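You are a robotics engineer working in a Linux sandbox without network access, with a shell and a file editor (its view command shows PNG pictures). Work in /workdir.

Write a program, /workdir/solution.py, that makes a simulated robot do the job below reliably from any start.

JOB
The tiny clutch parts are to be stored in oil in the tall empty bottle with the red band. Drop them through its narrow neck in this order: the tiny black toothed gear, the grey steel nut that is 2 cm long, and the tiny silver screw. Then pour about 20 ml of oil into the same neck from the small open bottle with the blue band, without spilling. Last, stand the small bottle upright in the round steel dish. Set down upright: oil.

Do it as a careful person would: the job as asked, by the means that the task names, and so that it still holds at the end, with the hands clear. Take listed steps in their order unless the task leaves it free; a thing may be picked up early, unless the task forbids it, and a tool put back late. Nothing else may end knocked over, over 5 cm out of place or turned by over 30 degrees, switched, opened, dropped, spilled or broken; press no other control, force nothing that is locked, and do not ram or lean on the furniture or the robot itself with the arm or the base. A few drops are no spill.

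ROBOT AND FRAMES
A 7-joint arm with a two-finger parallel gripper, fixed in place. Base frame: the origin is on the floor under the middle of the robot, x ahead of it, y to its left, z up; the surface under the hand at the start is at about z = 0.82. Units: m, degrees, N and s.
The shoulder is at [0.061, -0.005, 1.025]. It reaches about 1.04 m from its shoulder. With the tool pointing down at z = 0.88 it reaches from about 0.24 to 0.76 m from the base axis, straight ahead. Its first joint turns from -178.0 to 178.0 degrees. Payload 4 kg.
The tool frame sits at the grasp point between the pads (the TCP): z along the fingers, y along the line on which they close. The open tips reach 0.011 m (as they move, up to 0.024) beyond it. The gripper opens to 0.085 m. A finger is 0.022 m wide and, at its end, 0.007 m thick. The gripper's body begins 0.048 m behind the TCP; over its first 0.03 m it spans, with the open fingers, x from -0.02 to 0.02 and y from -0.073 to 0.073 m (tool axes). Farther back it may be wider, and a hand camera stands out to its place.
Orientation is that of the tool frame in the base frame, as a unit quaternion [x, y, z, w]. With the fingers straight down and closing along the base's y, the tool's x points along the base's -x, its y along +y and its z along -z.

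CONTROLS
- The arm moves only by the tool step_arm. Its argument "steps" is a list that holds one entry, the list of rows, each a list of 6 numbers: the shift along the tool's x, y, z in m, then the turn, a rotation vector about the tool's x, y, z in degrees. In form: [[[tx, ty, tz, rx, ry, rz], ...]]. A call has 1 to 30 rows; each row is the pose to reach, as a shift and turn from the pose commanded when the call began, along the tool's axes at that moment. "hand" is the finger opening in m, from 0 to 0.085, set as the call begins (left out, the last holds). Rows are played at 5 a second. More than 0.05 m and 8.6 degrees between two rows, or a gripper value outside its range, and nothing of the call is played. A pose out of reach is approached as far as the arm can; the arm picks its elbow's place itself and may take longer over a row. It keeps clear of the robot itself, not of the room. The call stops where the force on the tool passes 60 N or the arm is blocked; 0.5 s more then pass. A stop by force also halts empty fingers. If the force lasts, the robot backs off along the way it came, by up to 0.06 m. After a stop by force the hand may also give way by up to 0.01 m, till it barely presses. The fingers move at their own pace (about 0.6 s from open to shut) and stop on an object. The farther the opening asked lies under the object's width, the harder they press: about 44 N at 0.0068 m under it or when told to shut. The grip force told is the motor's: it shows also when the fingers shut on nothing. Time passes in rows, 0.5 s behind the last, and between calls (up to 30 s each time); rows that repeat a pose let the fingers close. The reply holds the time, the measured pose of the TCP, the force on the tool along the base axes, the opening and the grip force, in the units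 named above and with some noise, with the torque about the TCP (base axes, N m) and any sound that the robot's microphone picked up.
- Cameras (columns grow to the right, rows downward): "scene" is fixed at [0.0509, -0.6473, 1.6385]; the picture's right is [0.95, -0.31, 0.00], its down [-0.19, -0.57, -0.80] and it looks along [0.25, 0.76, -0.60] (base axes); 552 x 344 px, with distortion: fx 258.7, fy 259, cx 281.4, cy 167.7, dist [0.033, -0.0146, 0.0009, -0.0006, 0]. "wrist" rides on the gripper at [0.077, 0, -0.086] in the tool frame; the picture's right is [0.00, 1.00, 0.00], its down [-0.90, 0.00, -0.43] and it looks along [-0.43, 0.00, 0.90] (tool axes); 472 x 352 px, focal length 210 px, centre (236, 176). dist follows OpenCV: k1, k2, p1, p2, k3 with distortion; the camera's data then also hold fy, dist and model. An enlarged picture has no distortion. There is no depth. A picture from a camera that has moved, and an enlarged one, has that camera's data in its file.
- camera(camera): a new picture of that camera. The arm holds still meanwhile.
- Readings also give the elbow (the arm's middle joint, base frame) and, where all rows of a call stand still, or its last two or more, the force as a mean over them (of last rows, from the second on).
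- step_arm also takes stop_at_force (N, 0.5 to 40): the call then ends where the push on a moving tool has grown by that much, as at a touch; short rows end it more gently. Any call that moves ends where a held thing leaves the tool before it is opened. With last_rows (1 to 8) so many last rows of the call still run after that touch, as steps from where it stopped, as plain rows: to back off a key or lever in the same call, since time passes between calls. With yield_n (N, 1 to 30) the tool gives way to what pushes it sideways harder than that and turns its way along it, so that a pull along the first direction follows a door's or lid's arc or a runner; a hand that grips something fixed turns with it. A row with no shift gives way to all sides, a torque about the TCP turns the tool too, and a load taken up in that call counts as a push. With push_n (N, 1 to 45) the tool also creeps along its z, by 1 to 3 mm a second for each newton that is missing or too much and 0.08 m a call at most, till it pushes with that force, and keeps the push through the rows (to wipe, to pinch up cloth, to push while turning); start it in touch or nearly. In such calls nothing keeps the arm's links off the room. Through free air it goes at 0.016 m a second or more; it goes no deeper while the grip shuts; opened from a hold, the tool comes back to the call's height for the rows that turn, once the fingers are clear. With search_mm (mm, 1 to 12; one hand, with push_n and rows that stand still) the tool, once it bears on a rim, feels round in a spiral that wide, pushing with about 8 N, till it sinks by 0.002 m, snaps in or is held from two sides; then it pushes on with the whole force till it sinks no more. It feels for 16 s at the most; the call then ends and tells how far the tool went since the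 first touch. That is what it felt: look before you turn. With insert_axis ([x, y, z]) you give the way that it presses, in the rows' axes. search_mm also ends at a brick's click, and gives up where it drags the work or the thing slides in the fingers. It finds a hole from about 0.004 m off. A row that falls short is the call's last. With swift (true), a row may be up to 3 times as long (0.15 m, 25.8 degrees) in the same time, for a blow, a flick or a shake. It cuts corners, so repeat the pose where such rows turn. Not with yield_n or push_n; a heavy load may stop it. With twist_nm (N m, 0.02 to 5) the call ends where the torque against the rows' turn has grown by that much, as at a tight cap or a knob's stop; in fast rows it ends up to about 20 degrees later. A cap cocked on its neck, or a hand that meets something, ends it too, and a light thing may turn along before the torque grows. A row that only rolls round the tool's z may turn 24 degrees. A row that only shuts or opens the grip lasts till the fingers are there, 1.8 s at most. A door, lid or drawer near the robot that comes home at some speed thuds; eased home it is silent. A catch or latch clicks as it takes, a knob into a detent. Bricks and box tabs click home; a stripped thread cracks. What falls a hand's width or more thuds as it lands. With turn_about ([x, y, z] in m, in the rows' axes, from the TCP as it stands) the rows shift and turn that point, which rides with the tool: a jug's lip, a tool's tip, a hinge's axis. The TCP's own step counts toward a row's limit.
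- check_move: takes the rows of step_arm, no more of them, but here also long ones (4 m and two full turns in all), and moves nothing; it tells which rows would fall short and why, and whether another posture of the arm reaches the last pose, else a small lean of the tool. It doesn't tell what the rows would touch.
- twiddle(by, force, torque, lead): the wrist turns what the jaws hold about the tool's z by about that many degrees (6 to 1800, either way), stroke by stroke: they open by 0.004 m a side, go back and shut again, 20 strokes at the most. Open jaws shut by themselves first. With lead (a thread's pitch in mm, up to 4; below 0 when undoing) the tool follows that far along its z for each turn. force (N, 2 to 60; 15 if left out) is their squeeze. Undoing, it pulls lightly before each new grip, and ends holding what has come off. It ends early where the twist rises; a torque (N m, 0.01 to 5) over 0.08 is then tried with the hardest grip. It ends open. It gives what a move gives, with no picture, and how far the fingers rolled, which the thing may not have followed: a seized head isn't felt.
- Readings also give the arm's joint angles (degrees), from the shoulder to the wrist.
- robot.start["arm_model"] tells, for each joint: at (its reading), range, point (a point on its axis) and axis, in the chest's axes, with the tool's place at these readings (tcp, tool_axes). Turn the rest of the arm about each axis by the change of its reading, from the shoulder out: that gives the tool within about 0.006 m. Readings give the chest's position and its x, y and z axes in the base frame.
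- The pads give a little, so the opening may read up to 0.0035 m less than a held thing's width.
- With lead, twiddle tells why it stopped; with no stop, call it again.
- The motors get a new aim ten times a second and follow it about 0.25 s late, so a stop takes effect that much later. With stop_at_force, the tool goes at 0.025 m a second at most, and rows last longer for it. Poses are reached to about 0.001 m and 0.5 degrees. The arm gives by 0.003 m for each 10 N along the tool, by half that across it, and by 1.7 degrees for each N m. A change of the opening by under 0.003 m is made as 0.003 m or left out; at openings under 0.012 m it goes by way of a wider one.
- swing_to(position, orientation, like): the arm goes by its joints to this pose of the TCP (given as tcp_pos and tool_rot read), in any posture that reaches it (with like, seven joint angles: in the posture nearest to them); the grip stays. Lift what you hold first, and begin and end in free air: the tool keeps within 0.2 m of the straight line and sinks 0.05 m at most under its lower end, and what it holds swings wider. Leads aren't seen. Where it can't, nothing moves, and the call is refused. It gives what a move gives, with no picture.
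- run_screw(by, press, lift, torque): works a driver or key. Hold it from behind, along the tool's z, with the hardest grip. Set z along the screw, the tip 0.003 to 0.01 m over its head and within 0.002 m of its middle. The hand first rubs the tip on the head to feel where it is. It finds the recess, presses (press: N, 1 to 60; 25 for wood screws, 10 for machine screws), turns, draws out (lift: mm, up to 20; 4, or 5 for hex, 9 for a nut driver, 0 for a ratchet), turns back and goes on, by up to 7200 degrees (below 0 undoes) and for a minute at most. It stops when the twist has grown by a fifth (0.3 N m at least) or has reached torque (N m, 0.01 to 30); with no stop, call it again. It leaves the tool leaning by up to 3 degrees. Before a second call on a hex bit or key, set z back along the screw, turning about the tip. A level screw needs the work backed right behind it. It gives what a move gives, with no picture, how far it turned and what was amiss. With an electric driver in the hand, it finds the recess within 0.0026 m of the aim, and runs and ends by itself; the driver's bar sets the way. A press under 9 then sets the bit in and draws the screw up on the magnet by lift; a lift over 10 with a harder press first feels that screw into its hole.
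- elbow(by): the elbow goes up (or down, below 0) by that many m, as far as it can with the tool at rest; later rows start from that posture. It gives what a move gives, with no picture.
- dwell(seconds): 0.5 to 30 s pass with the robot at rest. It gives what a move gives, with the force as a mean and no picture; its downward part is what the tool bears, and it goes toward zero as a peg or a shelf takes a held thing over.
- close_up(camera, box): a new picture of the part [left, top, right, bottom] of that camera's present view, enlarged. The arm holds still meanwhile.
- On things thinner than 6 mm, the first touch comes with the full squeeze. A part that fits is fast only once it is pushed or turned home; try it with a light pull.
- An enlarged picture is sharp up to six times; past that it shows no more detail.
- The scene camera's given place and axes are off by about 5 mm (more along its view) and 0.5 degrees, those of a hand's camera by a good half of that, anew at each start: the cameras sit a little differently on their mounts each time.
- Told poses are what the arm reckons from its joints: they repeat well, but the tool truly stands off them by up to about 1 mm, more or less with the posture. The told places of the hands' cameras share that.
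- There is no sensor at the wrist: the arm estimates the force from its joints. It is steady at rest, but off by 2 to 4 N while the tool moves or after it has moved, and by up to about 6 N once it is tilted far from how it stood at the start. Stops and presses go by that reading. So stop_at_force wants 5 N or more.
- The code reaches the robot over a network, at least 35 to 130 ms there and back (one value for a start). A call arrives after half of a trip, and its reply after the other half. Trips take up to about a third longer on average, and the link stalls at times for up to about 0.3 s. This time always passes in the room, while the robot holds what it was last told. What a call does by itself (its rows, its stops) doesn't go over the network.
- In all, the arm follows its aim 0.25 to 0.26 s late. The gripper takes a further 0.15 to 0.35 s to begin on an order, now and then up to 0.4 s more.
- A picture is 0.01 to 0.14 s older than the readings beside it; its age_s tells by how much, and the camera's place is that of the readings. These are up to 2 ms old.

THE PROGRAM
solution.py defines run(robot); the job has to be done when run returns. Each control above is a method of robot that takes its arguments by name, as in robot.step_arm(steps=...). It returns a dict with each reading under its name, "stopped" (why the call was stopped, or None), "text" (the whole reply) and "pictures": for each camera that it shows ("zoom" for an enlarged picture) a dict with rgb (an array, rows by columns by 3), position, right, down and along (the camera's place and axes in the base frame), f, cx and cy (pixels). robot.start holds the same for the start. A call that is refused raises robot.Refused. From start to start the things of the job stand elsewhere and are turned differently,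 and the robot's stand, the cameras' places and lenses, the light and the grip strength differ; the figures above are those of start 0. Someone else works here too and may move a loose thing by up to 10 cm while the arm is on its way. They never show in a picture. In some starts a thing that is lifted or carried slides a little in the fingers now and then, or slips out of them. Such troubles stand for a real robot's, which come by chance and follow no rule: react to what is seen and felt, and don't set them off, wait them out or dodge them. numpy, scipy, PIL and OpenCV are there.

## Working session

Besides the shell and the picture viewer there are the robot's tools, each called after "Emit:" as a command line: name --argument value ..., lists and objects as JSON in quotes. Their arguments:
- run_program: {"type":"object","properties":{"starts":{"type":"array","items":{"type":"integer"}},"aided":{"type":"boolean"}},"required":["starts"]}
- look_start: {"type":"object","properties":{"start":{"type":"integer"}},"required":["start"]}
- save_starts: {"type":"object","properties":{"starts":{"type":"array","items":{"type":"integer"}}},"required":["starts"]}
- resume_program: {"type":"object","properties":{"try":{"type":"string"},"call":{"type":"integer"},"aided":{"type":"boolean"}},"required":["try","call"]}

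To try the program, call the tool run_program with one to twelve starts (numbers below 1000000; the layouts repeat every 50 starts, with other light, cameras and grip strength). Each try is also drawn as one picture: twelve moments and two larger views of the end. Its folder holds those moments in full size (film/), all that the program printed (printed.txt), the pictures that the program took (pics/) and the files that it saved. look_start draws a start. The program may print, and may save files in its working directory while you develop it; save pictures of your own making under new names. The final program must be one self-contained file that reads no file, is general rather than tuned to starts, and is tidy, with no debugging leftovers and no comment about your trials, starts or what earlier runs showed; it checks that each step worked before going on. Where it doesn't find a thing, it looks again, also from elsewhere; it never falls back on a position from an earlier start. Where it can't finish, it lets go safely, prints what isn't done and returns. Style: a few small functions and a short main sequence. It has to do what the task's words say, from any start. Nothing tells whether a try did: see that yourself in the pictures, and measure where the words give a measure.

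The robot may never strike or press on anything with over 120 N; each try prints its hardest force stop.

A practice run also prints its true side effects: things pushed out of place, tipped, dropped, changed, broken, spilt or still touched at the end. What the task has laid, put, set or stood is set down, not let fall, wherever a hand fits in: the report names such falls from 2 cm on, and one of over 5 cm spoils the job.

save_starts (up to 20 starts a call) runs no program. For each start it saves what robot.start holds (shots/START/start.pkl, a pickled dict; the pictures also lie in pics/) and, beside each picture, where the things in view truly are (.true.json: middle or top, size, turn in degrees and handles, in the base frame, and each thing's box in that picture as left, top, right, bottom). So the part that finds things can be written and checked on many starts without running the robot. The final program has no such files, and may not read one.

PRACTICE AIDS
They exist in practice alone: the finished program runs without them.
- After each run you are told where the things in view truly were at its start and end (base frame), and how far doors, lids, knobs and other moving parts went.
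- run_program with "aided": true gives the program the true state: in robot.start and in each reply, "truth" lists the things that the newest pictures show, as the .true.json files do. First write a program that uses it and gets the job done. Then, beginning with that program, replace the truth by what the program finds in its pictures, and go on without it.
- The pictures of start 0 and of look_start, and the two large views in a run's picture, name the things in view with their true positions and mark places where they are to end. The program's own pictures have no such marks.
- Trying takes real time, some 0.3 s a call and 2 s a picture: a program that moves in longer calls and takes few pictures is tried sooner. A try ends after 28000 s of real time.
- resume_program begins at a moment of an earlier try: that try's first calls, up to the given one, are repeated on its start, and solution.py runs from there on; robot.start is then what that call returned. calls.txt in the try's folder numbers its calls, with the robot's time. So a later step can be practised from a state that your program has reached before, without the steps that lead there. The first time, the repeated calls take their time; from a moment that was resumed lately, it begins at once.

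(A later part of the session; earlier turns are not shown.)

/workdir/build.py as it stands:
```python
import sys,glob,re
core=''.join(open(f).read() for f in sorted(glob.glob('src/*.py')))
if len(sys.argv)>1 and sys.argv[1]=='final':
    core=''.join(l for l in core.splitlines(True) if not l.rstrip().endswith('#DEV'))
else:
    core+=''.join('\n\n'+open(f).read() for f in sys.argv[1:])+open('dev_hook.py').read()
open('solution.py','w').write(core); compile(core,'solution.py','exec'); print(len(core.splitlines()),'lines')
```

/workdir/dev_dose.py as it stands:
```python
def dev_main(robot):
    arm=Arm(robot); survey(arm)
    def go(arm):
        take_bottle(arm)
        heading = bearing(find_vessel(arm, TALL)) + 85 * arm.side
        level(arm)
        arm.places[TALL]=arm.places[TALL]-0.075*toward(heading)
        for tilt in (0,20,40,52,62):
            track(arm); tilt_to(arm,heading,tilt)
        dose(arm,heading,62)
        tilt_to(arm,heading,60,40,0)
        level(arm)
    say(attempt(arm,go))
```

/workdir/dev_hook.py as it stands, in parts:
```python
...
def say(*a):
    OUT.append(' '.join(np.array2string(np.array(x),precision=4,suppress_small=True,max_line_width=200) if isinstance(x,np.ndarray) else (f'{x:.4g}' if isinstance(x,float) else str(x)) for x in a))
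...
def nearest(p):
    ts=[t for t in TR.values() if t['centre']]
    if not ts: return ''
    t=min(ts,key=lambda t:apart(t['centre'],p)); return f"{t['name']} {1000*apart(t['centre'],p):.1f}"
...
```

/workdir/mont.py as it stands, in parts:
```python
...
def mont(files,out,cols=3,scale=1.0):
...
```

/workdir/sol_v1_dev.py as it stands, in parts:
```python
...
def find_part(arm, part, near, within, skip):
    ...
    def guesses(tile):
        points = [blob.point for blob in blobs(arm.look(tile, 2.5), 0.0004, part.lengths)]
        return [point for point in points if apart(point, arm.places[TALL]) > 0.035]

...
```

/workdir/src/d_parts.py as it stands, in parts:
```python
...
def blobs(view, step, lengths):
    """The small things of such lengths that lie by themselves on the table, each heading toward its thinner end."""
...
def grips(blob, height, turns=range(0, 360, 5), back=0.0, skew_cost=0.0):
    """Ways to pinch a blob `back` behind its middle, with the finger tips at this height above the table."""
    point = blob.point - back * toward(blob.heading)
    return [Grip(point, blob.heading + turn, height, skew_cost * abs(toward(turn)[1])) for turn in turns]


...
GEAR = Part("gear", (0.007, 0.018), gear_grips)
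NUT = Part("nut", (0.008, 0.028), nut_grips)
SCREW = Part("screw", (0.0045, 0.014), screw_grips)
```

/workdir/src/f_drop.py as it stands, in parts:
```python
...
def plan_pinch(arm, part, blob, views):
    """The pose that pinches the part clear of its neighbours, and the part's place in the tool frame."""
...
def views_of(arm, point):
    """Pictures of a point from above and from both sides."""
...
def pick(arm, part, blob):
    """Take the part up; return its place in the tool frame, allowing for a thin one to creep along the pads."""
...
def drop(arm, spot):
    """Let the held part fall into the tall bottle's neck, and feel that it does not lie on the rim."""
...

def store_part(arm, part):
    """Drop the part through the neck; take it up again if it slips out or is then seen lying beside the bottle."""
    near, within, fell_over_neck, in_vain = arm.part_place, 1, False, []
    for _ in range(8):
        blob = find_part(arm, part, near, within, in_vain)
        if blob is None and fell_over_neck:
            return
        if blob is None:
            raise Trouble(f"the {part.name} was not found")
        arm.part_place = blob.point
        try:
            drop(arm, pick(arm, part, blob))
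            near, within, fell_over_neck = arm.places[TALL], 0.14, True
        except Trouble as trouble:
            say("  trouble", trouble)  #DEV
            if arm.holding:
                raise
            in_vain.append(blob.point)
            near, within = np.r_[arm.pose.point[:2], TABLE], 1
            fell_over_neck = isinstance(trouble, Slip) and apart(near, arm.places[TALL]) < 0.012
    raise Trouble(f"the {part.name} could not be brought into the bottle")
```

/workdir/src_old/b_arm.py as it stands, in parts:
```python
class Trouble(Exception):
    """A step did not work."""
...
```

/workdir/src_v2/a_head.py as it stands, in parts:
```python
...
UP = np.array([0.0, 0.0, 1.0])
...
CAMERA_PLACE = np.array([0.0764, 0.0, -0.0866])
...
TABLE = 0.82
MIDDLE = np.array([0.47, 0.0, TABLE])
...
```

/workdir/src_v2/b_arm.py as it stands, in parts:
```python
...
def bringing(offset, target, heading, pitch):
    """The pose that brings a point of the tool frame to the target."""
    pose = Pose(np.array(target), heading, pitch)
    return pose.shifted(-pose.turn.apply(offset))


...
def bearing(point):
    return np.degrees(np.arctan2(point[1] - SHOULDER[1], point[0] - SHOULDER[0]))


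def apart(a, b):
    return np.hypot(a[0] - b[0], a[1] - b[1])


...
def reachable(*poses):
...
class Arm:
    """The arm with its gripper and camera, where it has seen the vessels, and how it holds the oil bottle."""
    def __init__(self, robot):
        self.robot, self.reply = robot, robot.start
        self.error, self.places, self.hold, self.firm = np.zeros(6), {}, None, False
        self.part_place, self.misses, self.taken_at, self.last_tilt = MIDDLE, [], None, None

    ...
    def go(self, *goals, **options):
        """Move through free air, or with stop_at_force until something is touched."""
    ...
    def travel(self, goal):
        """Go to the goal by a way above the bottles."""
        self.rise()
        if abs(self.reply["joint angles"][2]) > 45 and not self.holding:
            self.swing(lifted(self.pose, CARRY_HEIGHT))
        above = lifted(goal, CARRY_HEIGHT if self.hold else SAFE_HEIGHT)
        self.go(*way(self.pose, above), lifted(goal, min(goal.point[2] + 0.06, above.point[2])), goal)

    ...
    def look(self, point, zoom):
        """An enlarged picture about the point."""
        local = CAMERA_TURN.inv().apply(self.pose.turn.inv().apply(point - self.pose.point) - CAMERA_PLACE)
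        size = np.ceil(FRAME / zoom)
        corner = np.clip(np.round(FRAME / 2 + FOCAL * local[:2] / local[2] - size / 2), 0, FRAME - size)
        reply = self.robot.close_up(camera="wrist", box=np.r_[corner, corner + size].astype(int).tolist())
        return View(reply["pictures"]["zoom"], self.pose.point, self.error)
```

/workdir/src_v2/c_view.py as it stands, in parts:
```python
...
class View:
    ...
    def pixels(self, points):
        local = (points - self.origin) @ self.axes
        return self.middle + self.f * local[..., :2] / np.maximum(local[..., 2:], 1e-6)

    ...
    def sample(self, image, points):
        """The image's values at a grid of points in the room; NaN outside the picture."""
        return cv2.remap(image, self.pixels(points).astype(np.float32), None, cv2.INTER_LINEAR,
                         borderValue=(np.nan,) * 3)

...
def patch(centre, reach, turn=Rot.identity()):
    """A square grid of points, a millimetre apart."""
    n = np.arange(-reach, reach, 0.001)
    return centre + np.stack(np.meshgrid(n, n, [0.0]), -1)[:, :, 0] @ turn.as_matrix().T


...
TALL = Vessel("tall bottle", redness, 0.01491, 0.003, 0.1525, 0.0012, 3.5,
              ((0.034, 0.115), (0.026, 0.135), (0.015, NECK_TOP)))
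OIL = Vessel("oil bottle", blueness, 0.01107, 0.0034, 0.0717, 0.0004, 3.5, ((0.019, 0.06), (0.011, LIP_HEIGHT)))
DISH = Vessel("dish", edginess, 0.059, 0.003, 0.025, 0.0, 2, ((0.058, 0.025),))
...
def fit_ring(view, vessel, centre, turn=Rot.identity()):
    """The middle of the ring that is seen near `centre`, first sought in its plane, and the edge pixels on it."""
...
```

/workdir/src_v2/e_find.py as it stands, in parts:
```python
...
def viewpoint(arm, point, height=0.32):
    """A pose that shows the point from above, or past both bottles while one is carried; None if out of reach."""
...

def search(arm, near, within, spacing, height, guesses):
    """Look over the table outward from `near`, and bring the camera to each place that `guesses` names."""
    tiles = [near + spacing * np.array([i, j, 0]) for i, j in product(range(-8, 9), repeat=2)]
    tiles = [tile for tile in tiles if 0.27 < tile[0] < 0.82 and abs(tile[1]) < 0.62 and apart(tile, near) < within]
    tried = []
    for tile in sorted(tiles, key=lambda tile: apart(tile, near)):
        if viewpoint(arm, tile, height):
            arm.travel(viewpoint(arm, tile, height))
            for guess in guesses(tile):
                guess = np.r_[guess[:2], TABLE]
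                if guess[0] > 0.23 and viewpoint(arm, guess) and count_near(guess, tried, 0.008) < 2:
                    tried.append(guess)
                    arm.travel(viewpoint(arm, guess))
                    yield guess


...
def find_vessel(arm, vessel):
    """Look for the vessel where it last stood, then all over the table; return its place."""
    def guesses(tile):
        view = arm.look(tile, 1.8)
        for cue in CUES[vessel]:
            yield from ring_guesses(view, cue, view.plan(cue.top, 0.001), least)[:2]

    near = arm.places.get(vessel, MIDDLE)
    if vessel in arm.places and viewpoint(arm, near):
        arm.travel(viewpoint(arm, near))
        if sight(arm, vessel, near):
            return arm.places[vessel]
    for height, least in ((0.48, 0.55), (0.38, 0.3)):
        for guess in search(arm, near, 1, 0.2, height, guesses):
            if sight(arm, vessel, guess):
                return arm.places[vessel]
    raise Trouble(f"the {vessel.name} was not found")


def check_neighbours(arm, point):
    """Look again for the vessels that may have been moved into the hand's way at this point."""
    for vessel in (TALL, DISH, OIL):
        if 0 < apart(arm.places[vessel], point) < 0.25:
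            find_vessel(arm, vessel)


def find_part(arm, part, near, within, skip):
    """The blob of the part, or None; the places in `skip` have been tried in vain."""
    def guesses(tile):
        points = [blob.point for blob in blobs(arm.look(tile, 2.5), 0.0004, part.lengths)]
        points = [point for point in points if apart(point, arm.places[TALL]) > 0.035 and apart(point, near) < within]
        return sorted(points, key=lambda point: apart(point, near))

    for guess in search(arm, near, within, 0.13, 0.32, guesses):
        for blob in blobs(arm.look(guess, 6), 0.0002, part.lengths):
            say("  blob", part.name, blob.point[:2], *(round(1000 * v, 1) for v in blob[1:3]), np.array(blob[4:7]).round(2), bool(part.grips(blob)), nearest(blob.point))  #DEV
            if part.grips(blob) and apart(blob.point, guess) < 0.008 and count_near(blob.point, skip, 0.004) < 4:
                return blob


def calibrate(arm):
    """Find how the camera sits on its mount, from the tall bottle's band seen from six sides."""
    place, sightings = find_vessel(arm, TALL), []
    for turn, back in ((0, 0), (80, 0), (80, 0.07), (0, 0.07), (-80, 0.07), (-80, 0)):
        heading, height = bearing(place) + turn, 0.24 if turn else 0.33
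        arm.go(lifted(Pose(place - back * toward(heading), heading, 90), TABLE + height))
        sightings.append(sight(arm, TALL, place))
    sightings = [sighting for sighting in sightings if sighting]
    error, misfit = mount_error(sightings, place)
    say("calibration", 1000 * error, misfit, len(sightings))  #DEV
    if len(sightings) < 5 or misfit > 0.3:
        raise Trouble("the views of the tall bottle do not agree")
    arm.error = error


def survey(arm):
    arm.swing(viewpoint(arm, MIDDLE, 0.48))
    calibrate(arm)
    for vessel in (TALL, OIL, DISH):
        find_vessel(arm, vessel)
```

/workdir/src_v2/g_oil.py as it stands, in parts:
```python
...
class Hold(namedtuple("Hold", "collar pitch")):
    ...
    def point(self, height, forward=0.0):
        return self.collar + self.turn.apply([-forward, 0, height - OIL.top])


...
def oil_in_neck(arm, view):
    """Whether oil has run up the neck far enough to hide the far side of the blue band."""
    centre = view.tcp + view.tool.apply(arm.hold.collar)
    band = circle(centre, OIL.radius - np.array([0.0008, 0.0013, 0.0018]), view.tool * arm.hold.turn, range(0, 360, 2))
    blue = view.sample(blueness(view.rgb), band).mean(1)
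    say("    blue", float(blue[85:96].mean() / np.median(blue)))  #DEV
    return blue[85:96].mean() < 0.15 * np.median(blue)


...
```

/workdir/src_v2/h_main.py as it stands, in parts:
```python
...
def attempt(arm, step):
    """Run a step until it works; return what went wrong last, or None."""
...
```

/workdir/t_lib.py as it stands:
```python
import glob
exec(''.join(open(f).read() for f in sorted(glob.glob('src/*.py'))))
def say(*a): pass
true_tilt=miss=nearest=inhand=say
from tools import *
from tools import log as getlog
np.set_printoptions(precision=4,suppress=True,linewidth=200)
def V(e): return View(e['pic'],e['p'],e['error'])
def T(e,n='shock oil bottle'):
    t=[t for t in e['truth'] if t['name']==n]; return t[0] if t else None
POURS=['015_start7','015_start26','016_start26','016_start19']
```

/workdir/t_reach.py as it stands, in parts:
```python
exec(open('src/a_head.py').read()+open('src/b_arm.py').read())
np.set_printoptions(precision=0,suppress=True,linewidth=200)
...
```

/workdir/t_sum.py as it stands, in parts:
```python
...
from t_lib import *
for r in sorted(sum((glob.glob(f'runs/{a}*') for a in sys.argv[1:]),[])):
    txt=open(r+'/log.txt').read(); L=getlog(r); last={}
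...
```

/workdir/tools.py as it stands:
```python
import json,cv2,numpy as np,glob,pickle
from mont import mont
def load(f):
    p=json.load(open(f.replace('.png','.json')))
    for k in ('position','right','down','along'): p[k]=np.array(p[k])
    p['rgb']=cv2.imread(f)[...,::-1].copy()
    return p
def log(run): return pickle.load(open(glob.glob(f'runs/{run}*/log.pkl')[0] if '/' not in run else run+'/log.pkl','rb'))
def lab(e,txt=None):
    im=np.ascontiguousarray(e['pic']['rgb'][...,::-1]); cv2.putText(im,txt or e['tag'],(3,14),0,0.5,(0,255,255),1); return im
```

View /workdir/m.png

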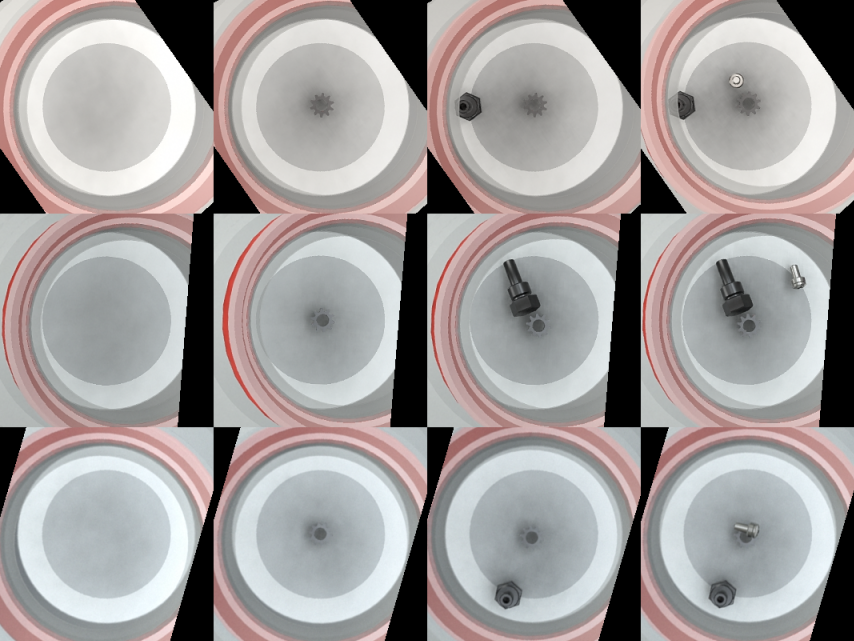

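```bash
cd /workdir && python - <<'E'
def sub(f,a,b,n=1):
    s=open(f).read(); assert s.count(a)==n,(f,a,s.count(a)); open(f,'w').write(s.replace(a,b))
F='src/f_drop.py'; E='src/e_find.py'
s=open(F).read()
s=s[:s.index('def store_part')]+'''def has_landed(arm):
    """Whether the tall bottle's floor shows something that was not there at the last look."""
    before, arm.floor = arm.floor, bottle_floor(arm)
    change = np.maximum(arm.floor - cv2.dilate(before, None), cv2.erode(before, None) - arm.floor)
    say("  floor", float(cv2.blur(change.clip(0, 0.15), (4, 4)).max()))  #DEV
    return cv2.blur(change.clip(0, 0.15), (4, 4)).max() > 0.06


def bring_over_neck(arm, part, blob):
    """Take the part and drop it; return whether it fell over the neck, be it by a slip."""
    try:
        drop(arm, pick(arm, part, blob))
        return True
    except Trouble as trouble:
        say("  trouble", trouble)  #DEV
        if arm.holding:
            raise
        return isinstance(trouble, Slip) and apart(arm.pose.point, arm.places[TALL]) < 0.02


def store_part(arm, part):
    """Drop the part through the neck, and again until it shows in the bottle or lies nowhere on the table."""
    near, fell_over_neck, tried = arm.part_place, False, []
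    for _ in range(8):
        blob = find_part(arm, part, near, tried)
        if blob is None and fell_over_neck:
            return print(f"The {part.name} fell over the neck and is not on the table, but is not seen in the bottle.")
        if blob is None:
            raise Trouble(f"the {part.name} was not found")
        arm.part_place = blob.point
        tried.append(blob.point)
        fell_over_neck |= bring_over_neck(arm, part, blob)
        near = np.r_[arm.pose.point[:2], TABLE]
        if fell_over_neck and has_landed(arm):
            return
    raise Trouble(f"the {part.name} could not be brought into the bottle")
'''
open(F,'w').write(s)
sub(E,'def search(arm, near, within, spacing, height, guesses):','def search(arm, near, spacing, height, guesses):')
sub(E,' and abs(tile[1]) < 0.62 and apart(tile, near) < within]',' and abs(tile[1]) < 0.62]')
sub(E,'search(arm, near, 1, 0.2, height, guesses)','search(arm, near, 0.2, height, guesses)')
sub(E,'def find_part(arm, part, near, within, skip):','def find_part(arm, part, near, skip):')
sub(E,' > 0.035 and apart(point, near) < within]',' > 0.035]')
sub(E,'search(arm, near, within, 0.13,','search(arm, near, 0.13,')
sub(E,'''def calibrate(arm):''','''def bottle_floor(arm):
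    """The tall bottle's floor seen through its neck: its log brightness on a millimetre grid."""
    place = find_vessel(arm, TALL)
    pose = bringing(CAMERA_PLACE + arm.error[:3], place + 0.22 * UP, bearing(place), 90)
    if reachable(pose):
        arm.go(pose, step=0.02)
    view, grid = arm.look(place, 4), patch(place + 0.006 * UP, 0.027)
    shade = np.log(view.sample(cv2.GaussianBlur(view.rgb.mean(-1), (0, 0), 1.5), grid) + 10)
    shade[np.linalg.norm((grid - place)[..., :2], axis=-1) > 0.026] = np.nan
    return np.nan_to_num(shade - np.nanmedian(shade))


def calibrate(arm):''')
sub(E,'''    for vessel in (TALL, OIL, DISH):
        find_vessel(arm, vessel)
''','''    arm.floor = bottle_floor(arm)
    for vessel in (OIL, DISH):
        find_vessel(arm, vessel)
''')
sub('src/b_arm.py','''self.part_place, self.misses, self.taken_at, self.last_tilt = MIDDLE, [], None, None''','''self.part_place, self.misses, self.floor, self.taken_at, self.last_tilt = MIDDLE, [], None, None, None''')
sub('src/g_oil.py','''return blue[85:96].mean() < 0.15 * np.median(blue)''','''return blue[85:96].mean() < 0''')
E
grep -n "0.706\|0.705" runs/032_start2/log.txt | head -8 | cut -c1-160
cat > dev_floor.py <<'E'
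def dev_main(robot):
    arm=Arm(robot); attempt(arm,survey)
    for part in (GEAR,NUT,SCREW):
        say('STEP',part.name); say('RESULT',attempt(arm,lambda arm: store_part(arm,part)))
        arm.travel(viewpoint(arm,arm.part_place)); say('NEGATIVE',has_landed(arm))
    def guesses(tile):
        view=arm.look(tile,2.5)
        points=[b.point for b in blobs(view,0.0004,(0.0045,0.028)) if apart(b.point,arm.places[TALL])>0.035]
        return points
    for guess in search(arm,arm.places[TALL],0.13,0.32,guesses):
        view=arm.look(guess,6)
        for part in (GEAR,NUT,SCREW):
            for blob in blobs(view,0.0002,part.lengths):
                if part.grips(blob) and apart(blob.point,guess)<0.008:
                    say('FALSE',robot.n,part.name,blob.point[:2],*(round(1000*v,1) for v in blob[1:3]),np.array(blob[4:7]).round(2),nearest(blob.point))
                    try: check_neighbours(arm,blob.point); plan_pinch(arm,part,blob,list(views_of(arm,blob.point))); say('  PLANNED')
                    except Trouble as t: say('  REFUSED',t)
E
python build.py dev_floor.py
```

```text
52:  MOVED 195 clutch screw [0.556, -0.079, 0.822] [0.705, -0.045, 0.822]
53:  blob screw [ 0.7056 -0.0453] 9 5.7 [1.49 0.05 1.11] True clutch screw 0.6
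58:  blob screw [ 0.7056 -0.0454] 9.1 6.1 [1.36 0.05 1.16] True clutch screw 0.7
63:  blob screw [ 0.7055 -0.0453] 9.1 5.9 [1.37 0.05 1.12] True clutch screw 0.6
68:  blob screw [ 0.7054 -0.0452] 9.4 5.5 [1.42 0.06 1.13] True clutch screw 0.5
1057 lines
```

Emit:
run_program --starts '[84,130,133,137]' --aided true

```text
start 84: the program ran to its end; ended at 557 s after 352 calls; force stops 0; side effects: none; picture: runs/044_start84/film.png
truly, at the start (base frame, m): fuel bottle middle [0.468, 0.123, 0.904], turned -155.0 degrees; shock oil bottle middle [0.295, 0.178, 0.864], turned 98.0 degrees; steel parts dish middle [0.581, -0.247, 0.832], turned -93.0 degrees
truly, at the end (base frame, m): fuel bottle middle [0.467, 0.126, 0.904], turned -156.0 degrees; shock oil bottle middle [0.295, 0.178, 0.864], turned 98.0 degrees; steel parts dish middle [0.581, -0.247, 0.832], turned -93.0 degrees; bench scale tare button middle [0.694, -0.42, 0.839], slid to -0.0 (shut 0.0, open 0.002); shop rag middle [0.662, -0.567, 0.823], its own corners [[0.558, -0.469, 0.823], [0.563, -0.666, 0.823], [0.761, -0.662, 0.824], [0.756, -0.465, 0.823]], 100% lying open; parts brush middle [0.825, -0.535, 0.837], turned -80.0 degrees; degreaser spray middle [0.83, -0.68, 0.932], turned 110.0 degrees; bench scale middle [0.78, -0.365, 0.829], turned -90.0 degrees; tyre warmer dial middle [0.892, -0.467, 0.849], turned to 0.0 degrees (shut 0.0, open 90.0); tyre warmer lid middle [0.961, -0.44, 0.899], turned to -0.0 degrees (shut 0.0, open 100.0); ultrasonic cleaner start key middle [0.907, -0.66, 0.868], slid to -0.0 (shut 0.0, open 0.002); ultrasonic cleaner lid middle [0.964, -0.62, 0.923], turned to -0.0 degrees (shut 0.0, open 100.0); tyre sander switch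 middle [0.916, -0.325, 0.888], slid to 0.0 (shut 0.0, open 0.012); tyre warmer middle [0.96, -0.44, 0.856], turned -90.0 degrees; ultrasonic cleaner middle [0.965, -0.62, 0.87], turned -90.0 degrees; sanding arm middle [0.94, -0.294, 0.903], turned to -0.0 degrees (shut 0.0, open 18.0)
truly, parts that move: front left suspension arm turns from 0 (shut) to 4 (open) degrees: -0 at the start, -0 to -0 on the way, -0 at the end; tank lid turns from 0 (shut) to 85 (open) degrees: -0 at the start, -0 to -0 on the way, -0 at the end; rear belt pulley turns from 0 (shut) to 360 (open) degrees: 1.9 at the start, 1.9 to 1.9 on the way, 1.9 at the end; rear left suspension arm turns from 0 (shut) to 4 (open) degrees: -0 at the start, -0 to -0 on the way, -0 at the end; bench scale tare button slides from 0 (shut) to 2 (open) mm: -0 at the start, -0 to -0 on the way, -0 at the end; front belt pulley turns from 0 (shut) to 360 (open) degrees: 1.4 at the start, 1.4 to 1.4 on the way, 1.4 at the end; front left axle turns from 0 (shut) to 360 (open) degrees: -1 at the start, -1 to -1 on the way, -1 at the end; front right suspension arm turns from 0 (shut) to 4 (open) degrees: -0 at the start, -0 to -0 on the way, -0 at the end

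start 130: the program ran to its end; ended at 651 s after 389 calls; force stops 0; side effects: none; picture: runs/044_start130/film.png
truly, at the start (base frame, m): fuel bottle middle [0.413, -0.155, 0.904], turned -60.0 degrees; shock oil bottle middle [0.369, 0.178, 0.864], turned 173.0 degrees; steel parts dish middle [0.551, -0.12, 0.832], turned 172.0 degrees
truly, at the end (base frame, m): fuel bottle middle [0.413, -0.155, 0.904], turned -60.0 degrees; shock oil bottle middle [0.369, 0.178, 0.864], turned 173.0 degrees; steel parts dish middle [0.551, -0.12, 0.832], turned 172.0 degrees; small cross wrench middle [0.775, 0.416, 0.862], turned -137.0 degrees; front foam wheel middle [0.751, 0.361, 0.85], turned -57.0 degrees; front right suspension arm middle [0.725, 0.336, 0.841], turned to -0.0 degrees (shut 0.0, open 4.0); large cross wrench middle [0.815, 0.404, 0.862], turned -142.0 degrees; front right tie rod middle [0.738, 0.313, 0.849], turned to 0.0 degrees (shut -20.0, open 20.0); front left suspension arm middle [0.652, 0.289, 0.841], turned to -0.0 degrees (shut 0.0, open 4.0); front left steering knuckle middle [0.624, 0.278, 0.85], turned to -0.0 degrees (shut -18.0, open 18.0); igniter lead middle [0.815, 0.367, 0.864], turned -53.0 degrees; front foam wheel middle [0.616, 0.273, 0.85], turned -57.0 degrees; front left tie rod middle [0.67, 0.268, 0.849], turned to 0.0 degrees (shut -20.0, open 20.0); car stand middle [0.832, 0.388, 0.84], turned -53.0 degrees; body mount middle [0.793, 0.302, 0.857], turned 46.0 degrees; igniter cord middle [0.855, 0.368, 0.863]
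truly, parts that move: rear belt pulley turns from 0 (shut) to 360 (open) degrees: 1.9 at the start, 1.9 to 1.9 on the way, 1.9 at the end; rear left suspension arm turns from 0 (shut) to 4 (open) degrees: -0 at the start, -0 to -0 on the way, -0 at the end; front left suspension arm turns from 0 (shut) to 4 (open) degrees: -0 at the start, -0 to -0 on the way, -0 at the end; front belt pulley turns from 0 (shut) to 360 (open) degrees: 1.4 at the start, 1.4 to 1.4 on the way, 1.4 at the end; tank lid turns from 0 (shut) to 85 (open) degrees: -0 at the start, -0 to -0 on the way, -0 at the end; sanding arm turns from 0 (shut) to 18 (open) degrees: -0 at the start, -0 to -0 on the way, -0 at the end; front left tie rod turns from -20 (shut) to 20 (open) degrees: 0 at the start, 0 to 0 on the way, 0 at the end; front left steering knuckle turns from -18 (shut) to 18 (open) degrees: -0 at the start, -0 to -0 on the way, -0 at the end

start 133: the program ran to its end; ended at 579 s after 356 calls; force stops 0; side effects: none; picture: runs/044_start133/film.png
truly, at the start (base frame, m): fuel bottle middle [0.423, 0.198, 0.904], turned 86.0 degrees; shock oil bottle middle [0.298, 0.285, 0.864], turned 155.0 degrees; steel parts dish middle [0.554, -0.146, 0.832], turned 100.0 degrees
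truly, at the end (base frame, m): fuel bottle middle [0.423, 0.198, 0.904], turned 86.0 degrees; steel parts dish middle [0.554, -0.146, 0.832], turned 100.0 degrees; shop rag middle [0.662, -0.567, 0.823], its own corners [[0.558, -0.469, 0.823], [0.563, -0.666, 0.823], [0.761, -0.662, 0.824], [0.756, -0.465, 0.823]], 100% lying open; degreaser spray middle [0.83, -0.68, 0.932], turned 110.0 degrees; bench scale tare button middle [0.694, -0.42, 0.839], slid to -0.0 (shut 0.0, open 0.002); parts brush middle [0.825, -0.535, 0.837], turned -80.0 degrees; bench scale middle [0.78, -0.365, 0.829], turned -90.0 degrees; ultrasonic cleaner start key middle [0.907, -0.66, 0.868], slid to -0.0 (shut 0.0, open 0.002); tyre warmer dial middle [0.892, -0.467, 0.849], turned to 0.0 degrees (shut 0.0, open 90.0); ultrasonic cleaner lid middle [0.964, -0.62, 0.923], turned to -0.0 degrees (shut 0.0, open 100.0); tyre warmer lid middle [0.961, -0.44, 0.899], turned to -0.0 degrees (shut 0.0, open 100.0); ultrasonic cleaner middle [0.965, -0.62, 0.87], turned -90.0 degrees; tyre warmer middle [0.96, -0.44, 0.856], turned -90.0 degrees; sanding arm middle [0.94, -0.294, 0.903], turned to -0.0 degrees (shut 0.0, open 18.0)
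truly, parts that move: front belt pulley turns from 0 (shut) to 360 (open) degrees: 1.4 at the start, 1.4 to 1.4 on the way, 1.4 at the end; tank lid turns from 0 (shut) to 85 (open) degrees: -0 at the start, -0 to -0 on the way, -0 at the end; rear belt pulley turns from 0 (shut) to 360 (open) degrees: 1.9 at the start, 1.9 to 1.9 on the way, 1.9 at the end; rear left suspension arm turns from 0 (shut) to 4 (open) degrees: -0 at the start, -0 to -0 on the way, -0 at the end; brake lever turns from 0 (shut) to 25 (open) degrees: -0 at the start, -0 to -0 on the way, -0 at the end; spur gear turns from 0 (shut) to 360 (open) degrees: 1.9 at the start, 1.9 to 1.9 on the way, 1.9 at the end; rear right suspension arm turns from 0 (shut) to 4 (open) degrees: -0 at the start, -0 to -0 on the way, -0 at the end; bench scale tare button slides from 0 (shut) to 2 (open) mm: -0 at the start, -0 to -0 on the way, -0 at the end

start 137: the program ran to its end; ended at 631 s after 352 calls; force stops 0; side effects: none; picture: runs/044_start137/film.png
truly, at the start (base frame, m): fuel bottle middle [0.483, 0.035, 0.904], turned -15.0 degrees; shock oil bottle middle [0.504, 0.424, 0.864], turned -12.0 degrees; steel parts dish middle [0.617, -0.39, 0.832], turned 37.0 degrees
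truly, at the end (base frame, m): fuel bottle middle [0.484, 0.035, 0.904], turned -15.0 degrees; shock oil bottle middle [0.504, 0.424, 0.864], turned -12.0 degrees; steel parts dish middle [0.617, -0.39, 0.832], turned 37.0 degrees; shop rag middle [0.712, -0.617, 0.823], its own corners [[0.608, -0.519, 0.823], [0.613, -0.716, 0.823], [0.811, -0.712, 0.824], [0.806, -0.515, 0.823]], 100% lying open; bench scale tare button middle [0.744, -0.47, 0.839], slid to -0.0 (shut 0.0, open 0.002); degreaser spray middle [0.88, -0.73, 0.932], turned 110.0 degrees; parts brush middle [0.875, -0.585, 0.837], turned -80.0 degrees; degreaser spray trigger middle [0.89, -0.759, 1.0], turned to -0.0 degrees (shut 0.0, open 20.0); bench scale middle [0.83, -0.415, 0.829], turned -90.0 degrees; tyre warmer dial middle [0.942, -0.517, 0.849], turned to 0.0 degrees (shut 0.0, open 90.0); ultrasonic cleaner lid middle [1.014, -0.67, 0.923], turned to -0.0 degrees (shut 0.0, open 100.0); tyre warmer lid middle [1.011, -0.49, 0.899], turned to -0.0 degrees (shut 0.0, open 100.0)
truly, parts that move: front belt pulley turns from 0 (shut) to 360 (open) degrees: 1.4 at the start, 1.4 to 1.4 on the way, 1.4 at the end; front left suspension arm turns from 0 (shut) to 4 (open) degrees: -0 at the start, -0 to -0 on the way, -0 at the end; rear belt pulley turns from 0 (shut) to 360 (open) degrees: 1.9 at the start, 1.9 to 1.9 on the way, 1.9 at the end; tank lid turns from 0 (shut) to 85 (open) degrees: -0 at the start, -0 to -0 on the way, -0 at the end; front right suspension arm turns from 0 (shut) to 4 (open) degrees: -0 at the start, -0 to -0 on the way, -0 at the end; front left steering knuckle turns from -18 (shut) to 18 (open) degrees: -0 at the start, -0 to -0 on the way, -0 at the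 end; front left tie rod turns from -20 (shut) to 20 (open) degrees: 0 at the start, 0 to 0 on the way, 0 at the end; front right steering knuckle turns from -18 (shut) to 18 (open) degrees: -0 at the start, -0 to -0 on the way, -0 at the end
```

```bash
cd /workdir && for r in runs/044*; do echo $r; grep -E "floor|FALSE|PLANNED|REFUSED|trouble|TROUBLE|Error|STOP" $r/log.txt | cut -c1-150 | tr '\n' ';' | sed 's/;FALSE/\nFALSE/g'; echo; done
```

```text
runs/044_start130
  floor 0.15;  floor 0.01971;  floor 0.15;  floor 0.006374;  floor 0.15;  floor 0.01452
FALSE 290 screw [0.6883 0.204 ] 9.1 5.1 [1.3  0.1  1.07] exhaust coupler 22.2;  PLANNED
FALSE 372 nut [0.6419 0.3274] 10.6 9.8 [0.93 0.01 0.92] front left suspension arm 39.7;  REFUSED there is no room to take the nut;
runs/044_start133
  floor 0.15;  floor 0.008258;  floor 0.15;  floor 0.007628;  floor 0.15;  floor 0.01605
FALSE 231 screw [0.6892 0.3496] 5.4 5.3 [2.28 0.03 1.  ] front right suspension arm 38.3;  REFUSED there is no room to take the screw;
runs/044_start137
  floor 0.15;  floor 0.001894;  floor 0.15;  floor 0.03232;  trouble the screw was not caught;  floor 0.1478;  floor 0.01882;
runs/044_start84
  floor 0.15;  floor 0.001936;  floor 0.15;  floor 0.008249;  floor 0.1401;  floor 0.005239
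FALSE 228 nut [0.6417 0.3271] 10.6 9.5 [0.96 0.01 0.92] front left suspension arm 39.5;  REFUSED there is no room to take the nut
FALSE 262 nut [0.6946 0.3618] 10.4 9.3 [0.92 0.01 0.9 ] front right suspension arm 39.8;  REFUSED there is no room to take the nut;
```

```bash
cd /workdir && python - <<'E'
from t_lib import *
ims=[]
for r,n in (('044_start130',290),('044_start133',231),('044_start84',228)):
    L=getlog('runs/'+r); i=[k for k,e in enumerate(L) if e['n']==n][0]
    S=[L[i]]+[e for e in L[i:] if 'views_of' in e['tag']][1:3]
    ims+=[lab(e,str(e['n'])) for e in S]
mont(ims,'m.png',3,0.8)
E
```

```text
(no output)
```

View /workdir/m.png

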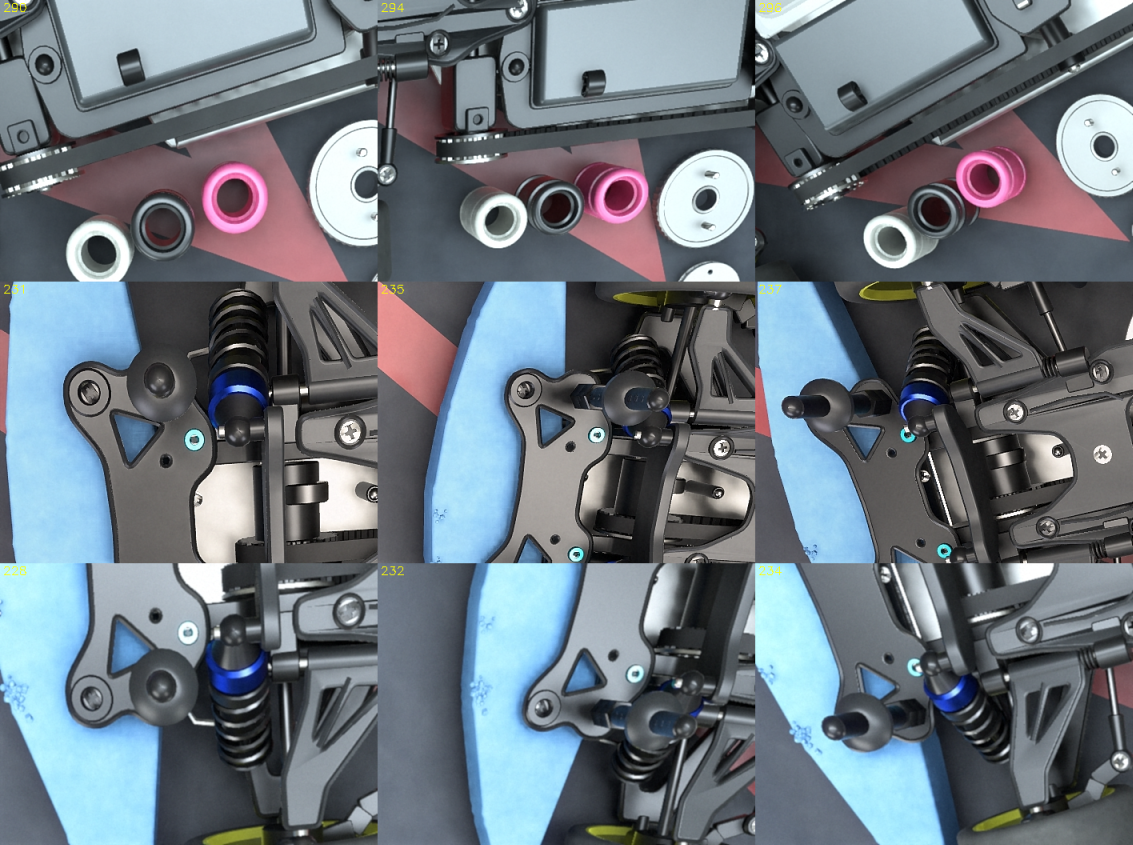

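```bash
cd /workdir && python - <<'E'
import glob,re,numpy as np
R={'t':[],'f':[]}
for f in sorted(glob.glob('runs/0[2-4]*/log.txt')):
    for m in re.finditer(r'blob screw \[(.*?)\] (\S+) (\S+) \[(.*?)\] (True|False) (.*) (\S+)\n',open(f).read()):
        v=[float(m[2]),float(m[3]),*map(float,m[4].split())]; true=m[6]=='clutch screw' and float(m[7])<4
        if true: R['t'].append(v+[m[5]=='True'])
        elif m[5]=='True' and m[6]!='clutch screw': print(f[5:-8],m[0].strip())
t=np.array(R['t']); print(len(t),'rejected',t[t[:,5]==0]); print(np.percentile(t,[0,1,3,10,50,90,99,100],axis=0).round(2))
E
```

```text
024_start21 blob screw [0.7234 0.2604] 10.8 3 [2.01 0.12 1.06] True front left suspension arm 30.3
024_start21 blob screw [0.735  0.2218] 9.4 2.9 [1.27 0.01 1.  ] True front left tie rod 15.5
024_start21 blob screw [0.7858 0.2435] 7.8 6.3 [1.3  0.02 0.98] True front right tie rod 19.6
024_start21 blob screw [0.8315 0.2304] 9.3 3.4 [1.41 0.13 1.01] True body mount 24.4
028_start50 blob screw [0.2055 0.0592] 9 5.3 [1.62  nan 0.66] True clutch nut 202.6
028_start50 blob screw [ 0.6033 -0.2131] 6 4.6 [1.61 0.05 0.98] True steel parts dish 55.3
028_start50 blob screw [0.691  0.3192] 5.1 4.5 [1.77 0.04 1.01] True front right suspension arm 37.9
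028_start50 blob screw [0.7359 0.2927] 8.8 7.2 [1.19 0.02 1.1 ] True front right tie rod 20.4
028_start50 blob screw [0.2114 0.0548] 7.7 5.6 [1.51  nan 0.98] True clutch nut 195.3
028_start50 blob screw [0.7407 0.1654] 8.3 6 [1.31 0.04 0.99] True flywheel 49.7
028_start50 blob screw [0.6912 0.3193] 5.8 5.2 [1.77 0.03 1.02] True front right suspension arm 37.7
028_start50 blob screw [0.736  0.2927] 8.8 7.1 [1.2  0.02 1.06] True front right tie rod 20.4
028_start50 blob screw [0.686 0.351] 5.6 5.6 [2.74 0.01 1.01] True front right suspension arm 41.8
028_start50 blob screw [0.7405 0.1654] 8.3 6 [1.3  0.05 1.  ] True flywheel 49.4
028_start50 blob screw [0.6911 0.3195] 5.6 5.1 [1.78 0.04 1.01] True front right suspension arm 37.7
028_start50 blob screw [0.736  0.2929] 8.8 7.1 [1.17 0.03 1.08] True front right tie rod 20.2
028_start50 blob screw [0.6859 0.3512] 5.6 5.6 [2.82 0.01 1.01] True front right suspension arm 42.0
028_start50 blob screw [0.7414 0.3551] 6.1 5.6 [1.78 0.03 1.16] True front right steering knuckle 1.8
028_start50 blob screw [0.7734 0.3239] 5.9 4.7 [1.51 0.07 0.96] True body mount 29.4
028_start50 blob screw [ 0.2078 -0.065 ] 10.7 5 [1.72  nan 1.  ] True fuel bottle 169.6
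028_start50 blob screw [0.6912 0.3194] 5.4 4.6 [1.77 0.03 1.01] True front right suspension arm 37.6
028_start50 blob screw [0.689 0.347] 6.4 5.5 [2.4  0.02 1.01] True front right suspension arm 37.6
028_start67 blob screw [ 0.2069 -0.0619] 9.9 4.7 [1.72  nan 1.  ] True clutch nut 311.7
028_start71 blob screw [0.7013 0.2807] 5.5 5.5 [2.34 0.05 1.01] True front left suspension arm 41.7
028_start71 blob screw [0.7429 0.2697] 5.6 4.9 [1.98 0.03 1.02] True front right suspension arm 36.0
028_start71 blob screw [0.7561 0.2858] 10.2 6.3 [1.43 0.01 1.  ] True front right suspension arm 18.9
028_start71 blob screw [0.7015 0.2806] 5.5 5.4 [2.3  0.04 1.01] True front left suspension arm 41.6
028_start71 blob screw [0.7431 0.2696] 5.3 4.7 [2.02 0.03 1.02] True front right suspension arm 35.9
028_start71 blob screw [0.7562 0.2852] 10.5 6.3 [1.48 0.01 1.01] True front right suspension arm 18.8
028_start71 blob screw [0.7388 0.3035] 5.4 5.1 [2.2  0.01 1.01] True front right suspension arm 40.2
028_start71 blob screw [0.7386 0.2997] 5.9 5.7 [2.28 0.   1.01] True front right suspension arm 38.9
028_start71 blob screw [0.7365 0.2992] 6.1 5.8 [2.49 0.   1.01] True front right suspension arm 40.7
028_start71 blob screw [0.7013 0.2809] 5.6 5.4 [2.37 0.04 1.01] True front left suspension arm 41.9
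028_start71 blob screw [0.7392 0.2999] 5.8 5.4 [2.18 0.   1.01] True front right suspension arm 38.4
028_start71 blob screw [0.7385 0.2999] 5.9 5.8 [2.31 0.   1.01] True front right suspension arm 39.1
028_start71 blob screw [0.7386 0.2988] 5.8 5.8 [2.22 0.01 1.01] True front right suspension arm 38.6
028_start71 blob screw [0.7015 0.2807] 5.6 5.4 [2.33 0.06 1.01] True front left suspension arm 41.7
028_start71 blob screw [0.7431 0.2697] 5.5 4.8 [2.01 0.03 1.02] True front right suspension arm 35.8
028_start71 blob screw [0.7563 0.2858] 9.9 6.3 [1.44 0.02 1.  ] True front right suspension arm 18.7
028_start71 blob screw [0.7392 0.3036] 5.2 5.2 [2.21 0.   1.  ] True front right suspension arm 39.9
028_start71 blob screw [0.7395 0.3002] 5.6 5.5 [2.02 0.   1.  ] True front right suspension arm 38.2
028_start71 blob screw [0.7413 0.2978] 5.8 5.4 [1.9  0.01 1.  ] True front right suspension arm 35.7
028_start71 blob screw [0.7378 0.3011] 5.7 5.7 [2.56 0.   1.01] True front right suspension arm 40.2
028_start71 blob screw [0.7385 0.2996] 5.6 5.6 [2.27 0.   1.01] True front right suspension arm 39.0
028_start71 blob screw [0.7366 0.2993] 6.1 5.9 [2.47 0.   1.01] True front right suspension arm 40.6
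028_start71 blob screw [0.8323 0.2777] 8.4 5.4 [1.15 0.07 0.76] True body mount 27.8
031_start119 blob screw [0.6156 0.0903] 7.8 5 [1.22  nan 1.  ] True clutch shoe 18.6
153 rejected []
[[5.80e+00 5.00e+00 1.23e+00 1.00e-02 1.00e+00 1.00e+00]
 [7.45e+00 5.15e+00 1.26e+00 2.00e-02 1.00e+00 1.00e+00]
 [8.60e+00 5.20e+00 1.28e+00 2.00e-02 1.00e+00 1.00e+00]
 [8.80e+00 5.22e+00 1.51e+00 2.00e-02 1.01e+00 1.00e+00]
 [8.90e+00 5.70e+00 1.71e+00 4.00e-02 1.04e+00 1.00e+00]
 [9.10e+00 6.30e+00 1.87e+00 5.00e-02 1.10e+00 1.00e+00]
 [9.85e+00 6.75e+00 2.12e+00 6.00e-02 1.16e+00 1.00e+00]
 [1.01e+01 6.80e+00 2.16e+00 6.00e-02 1.19e+00 1.00e+00]]
```

```bash
cd /workdir && python - <<'E'
def sub(f,a,b,n=1):
    s=open(f).read(); assert s.count(a)==n,(f,a,s.count(a)); open(f,'w').write(s.replace(a,b))
F='src/f_drop.py'; E='src/e_find.py'
s=open(F).read()
s=s[:s.index('def store_part')]+'''def store_part(arm, part):
    """Drop the part through the neck, and again until it shows in the bottle or lies nowhere on the table."""
    near, fell_over_neck, tried = arm.part_place, False, []
    while len(tried) < 10 and (blob := find_part(arm, part, near, tried)):
        arm.part_place = blob.point
        tried.append(blob.point)
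        fell_over_neck |= bring_over_neck(arm, part, blob)
        near = np.r_[arm.pose.point[:2], TABLE]
        if fell_over_neck and has_landed(arm):
            return
    if not fell_over_neck:
        raise Trouble(f"the {part.name} was not {'caught' if tried else 'found'}")
    print(f"The {part.name} fell over the neck, but is not seen in the bottle.")
'''
open(F,'w').write(s)
sub(F,'.max() > 0.06','.max() > 0.05')
E
python --version; cat > t_floor4.py <<'E'
from t_lib import *
import sys
def floor(e,place,R):
    v=V(e); g=patch(place+0.006*UP,0.03)
    s=np.log(v.sample(cv2.GaussianBlur(v.rgb.mean(-1),(0,0),1.5),g)+10)
    s[np.hypot(*(g-place)[...,:2].transpose(2,0,1))>R]=np.nan
    return np.nan_to_num(s-np.nanmedian(s))
def st(a,b): return round(float(cv2.blur(np.maximum(a-cv2.dilate(b,None),cv2.erode(b,None)-a).clip(0,0.15),(4,4)).max()),3)
D=[]
for r in sorted(sum((glob.glob(f'runs/{a}*') for a in sys.argv[1:]),[])):
    L=getlog(r); S=[]
    for i,e in enumerate(L):
        if e['tag'].startswith('bottle_floor'):
            v=V(L[i-1]); c=np.r_[T(L[i-1],'fuel bottle')['centre'][:2],TABLE+TALL.top]; c,_=fit_ring(v,TALL,c); S.append((e,v.points(v.pixels(c),(TABLE+TALL.top)*UP)-TALL.top*UP))
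    D.append((r,S))
for R in (0.026,0.028,0.029,0.03):
    print(R)
    for r,S in D:
        F=[floor(e,p,R) for e,p in S]; print('  ',r[5:],[st(a,b) for a,b in zip(F[1:],F)])
E
python t_floor4.py 044; python t_sum.py 02 03 042 2>/dev/null | grep -o "parts \[.*'\] levels" | grep -o "'[0-9]*/[0-9]*'\]" | tr -d "']" | cut -d/ -f1 | sort -n | uniq -c | tr '\n' ';'
```

```text
Python 3.13.15
0.026
   044_start130 [0.15, 0.011, 0.15, 0.006, 0.15, 0.015]
   044_start133 [0.15, 0.008, 0.15, 0.008, 0.15, 0.016]
   044_start137 [0.15, 0.001, 0.15, 0.032, 0.148, 0.019]
   044_start84 [0.15, 0.002, 0.15, 0.008, 0.14, 0.005]
0.028
   044_start130 [0.15, 0.031, 0.15, 0.006, 0.15, 0.014]
   044_start133 [0.15, 0.008, 0.15, 0.008, 0.15, 0.016]
   044_start137 [0.15, 0.003, 0.15, 0.032, 0.148, 0.019]
   044_start84 [0.15, 0.002, 0.15, 0.008, 0.14, 0.005]
0.029
   044_start130 [0.15, 0.041, 0.15, 0.006, 0.15, 0.014]
   044_start133 [0.15, 0.008, 0.15, 0.008, 0.15, 0.016]
   044_start137 [0.15, 0.003, 0.15, 0.032, 0.148, 0.019]
   044_start84 [0.15, 0.002, 0.15, 0.008, 0.14, 0.005]
0.03
   044_start130 [0.15, 0.045, 0.15, 0.006, 0.15, 0.014]
   044_start133 [0.15, 0.008, 0.15, 0.008, 0.15, 0.016]
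   044_start137 [0.15, 0.002, 0.15, 0.032, 0.148, 0.019]
   044_start84 [0.15, 0.002, 0.15, 0.008, 0.14, 0.005]
      2 0;      1 1;      2 2;      3 4;      2 5;      1 7;      3 8;      3 9;      4 11;      4 12;      4 13;      3 14;      2 15;      3 16;      1 17;      3 18;      4 19;      1 20;      3 22;      5 23;      3 24;      3 25;      3 26;      2 90;      1 103;      2 168;      1 172;      1 185;      2 187;      1 214;      1 217;      1 225;      2 228;      1 234;      2 243;      1 249;      1 251;      1 266;      1 271;      1 273;      1 281;      1 298;      1 300;      1 303;      1 320;      1 335;      1 339;      1 340;      1 344;      1 349;      1 352;      1 366;
```

```bash
cd /workdir && sed -i 's/patch(place + 0.006 \* UP, 0.027)/patch(place + 0.006 * UP, 0.029)/; s/axis=-1) > 0.026\] = np.nan/axis=-1) > 0.028] = np.nan/' src/e_find.py && python build.py dev_dose.py
```

```text
1050 lines
```

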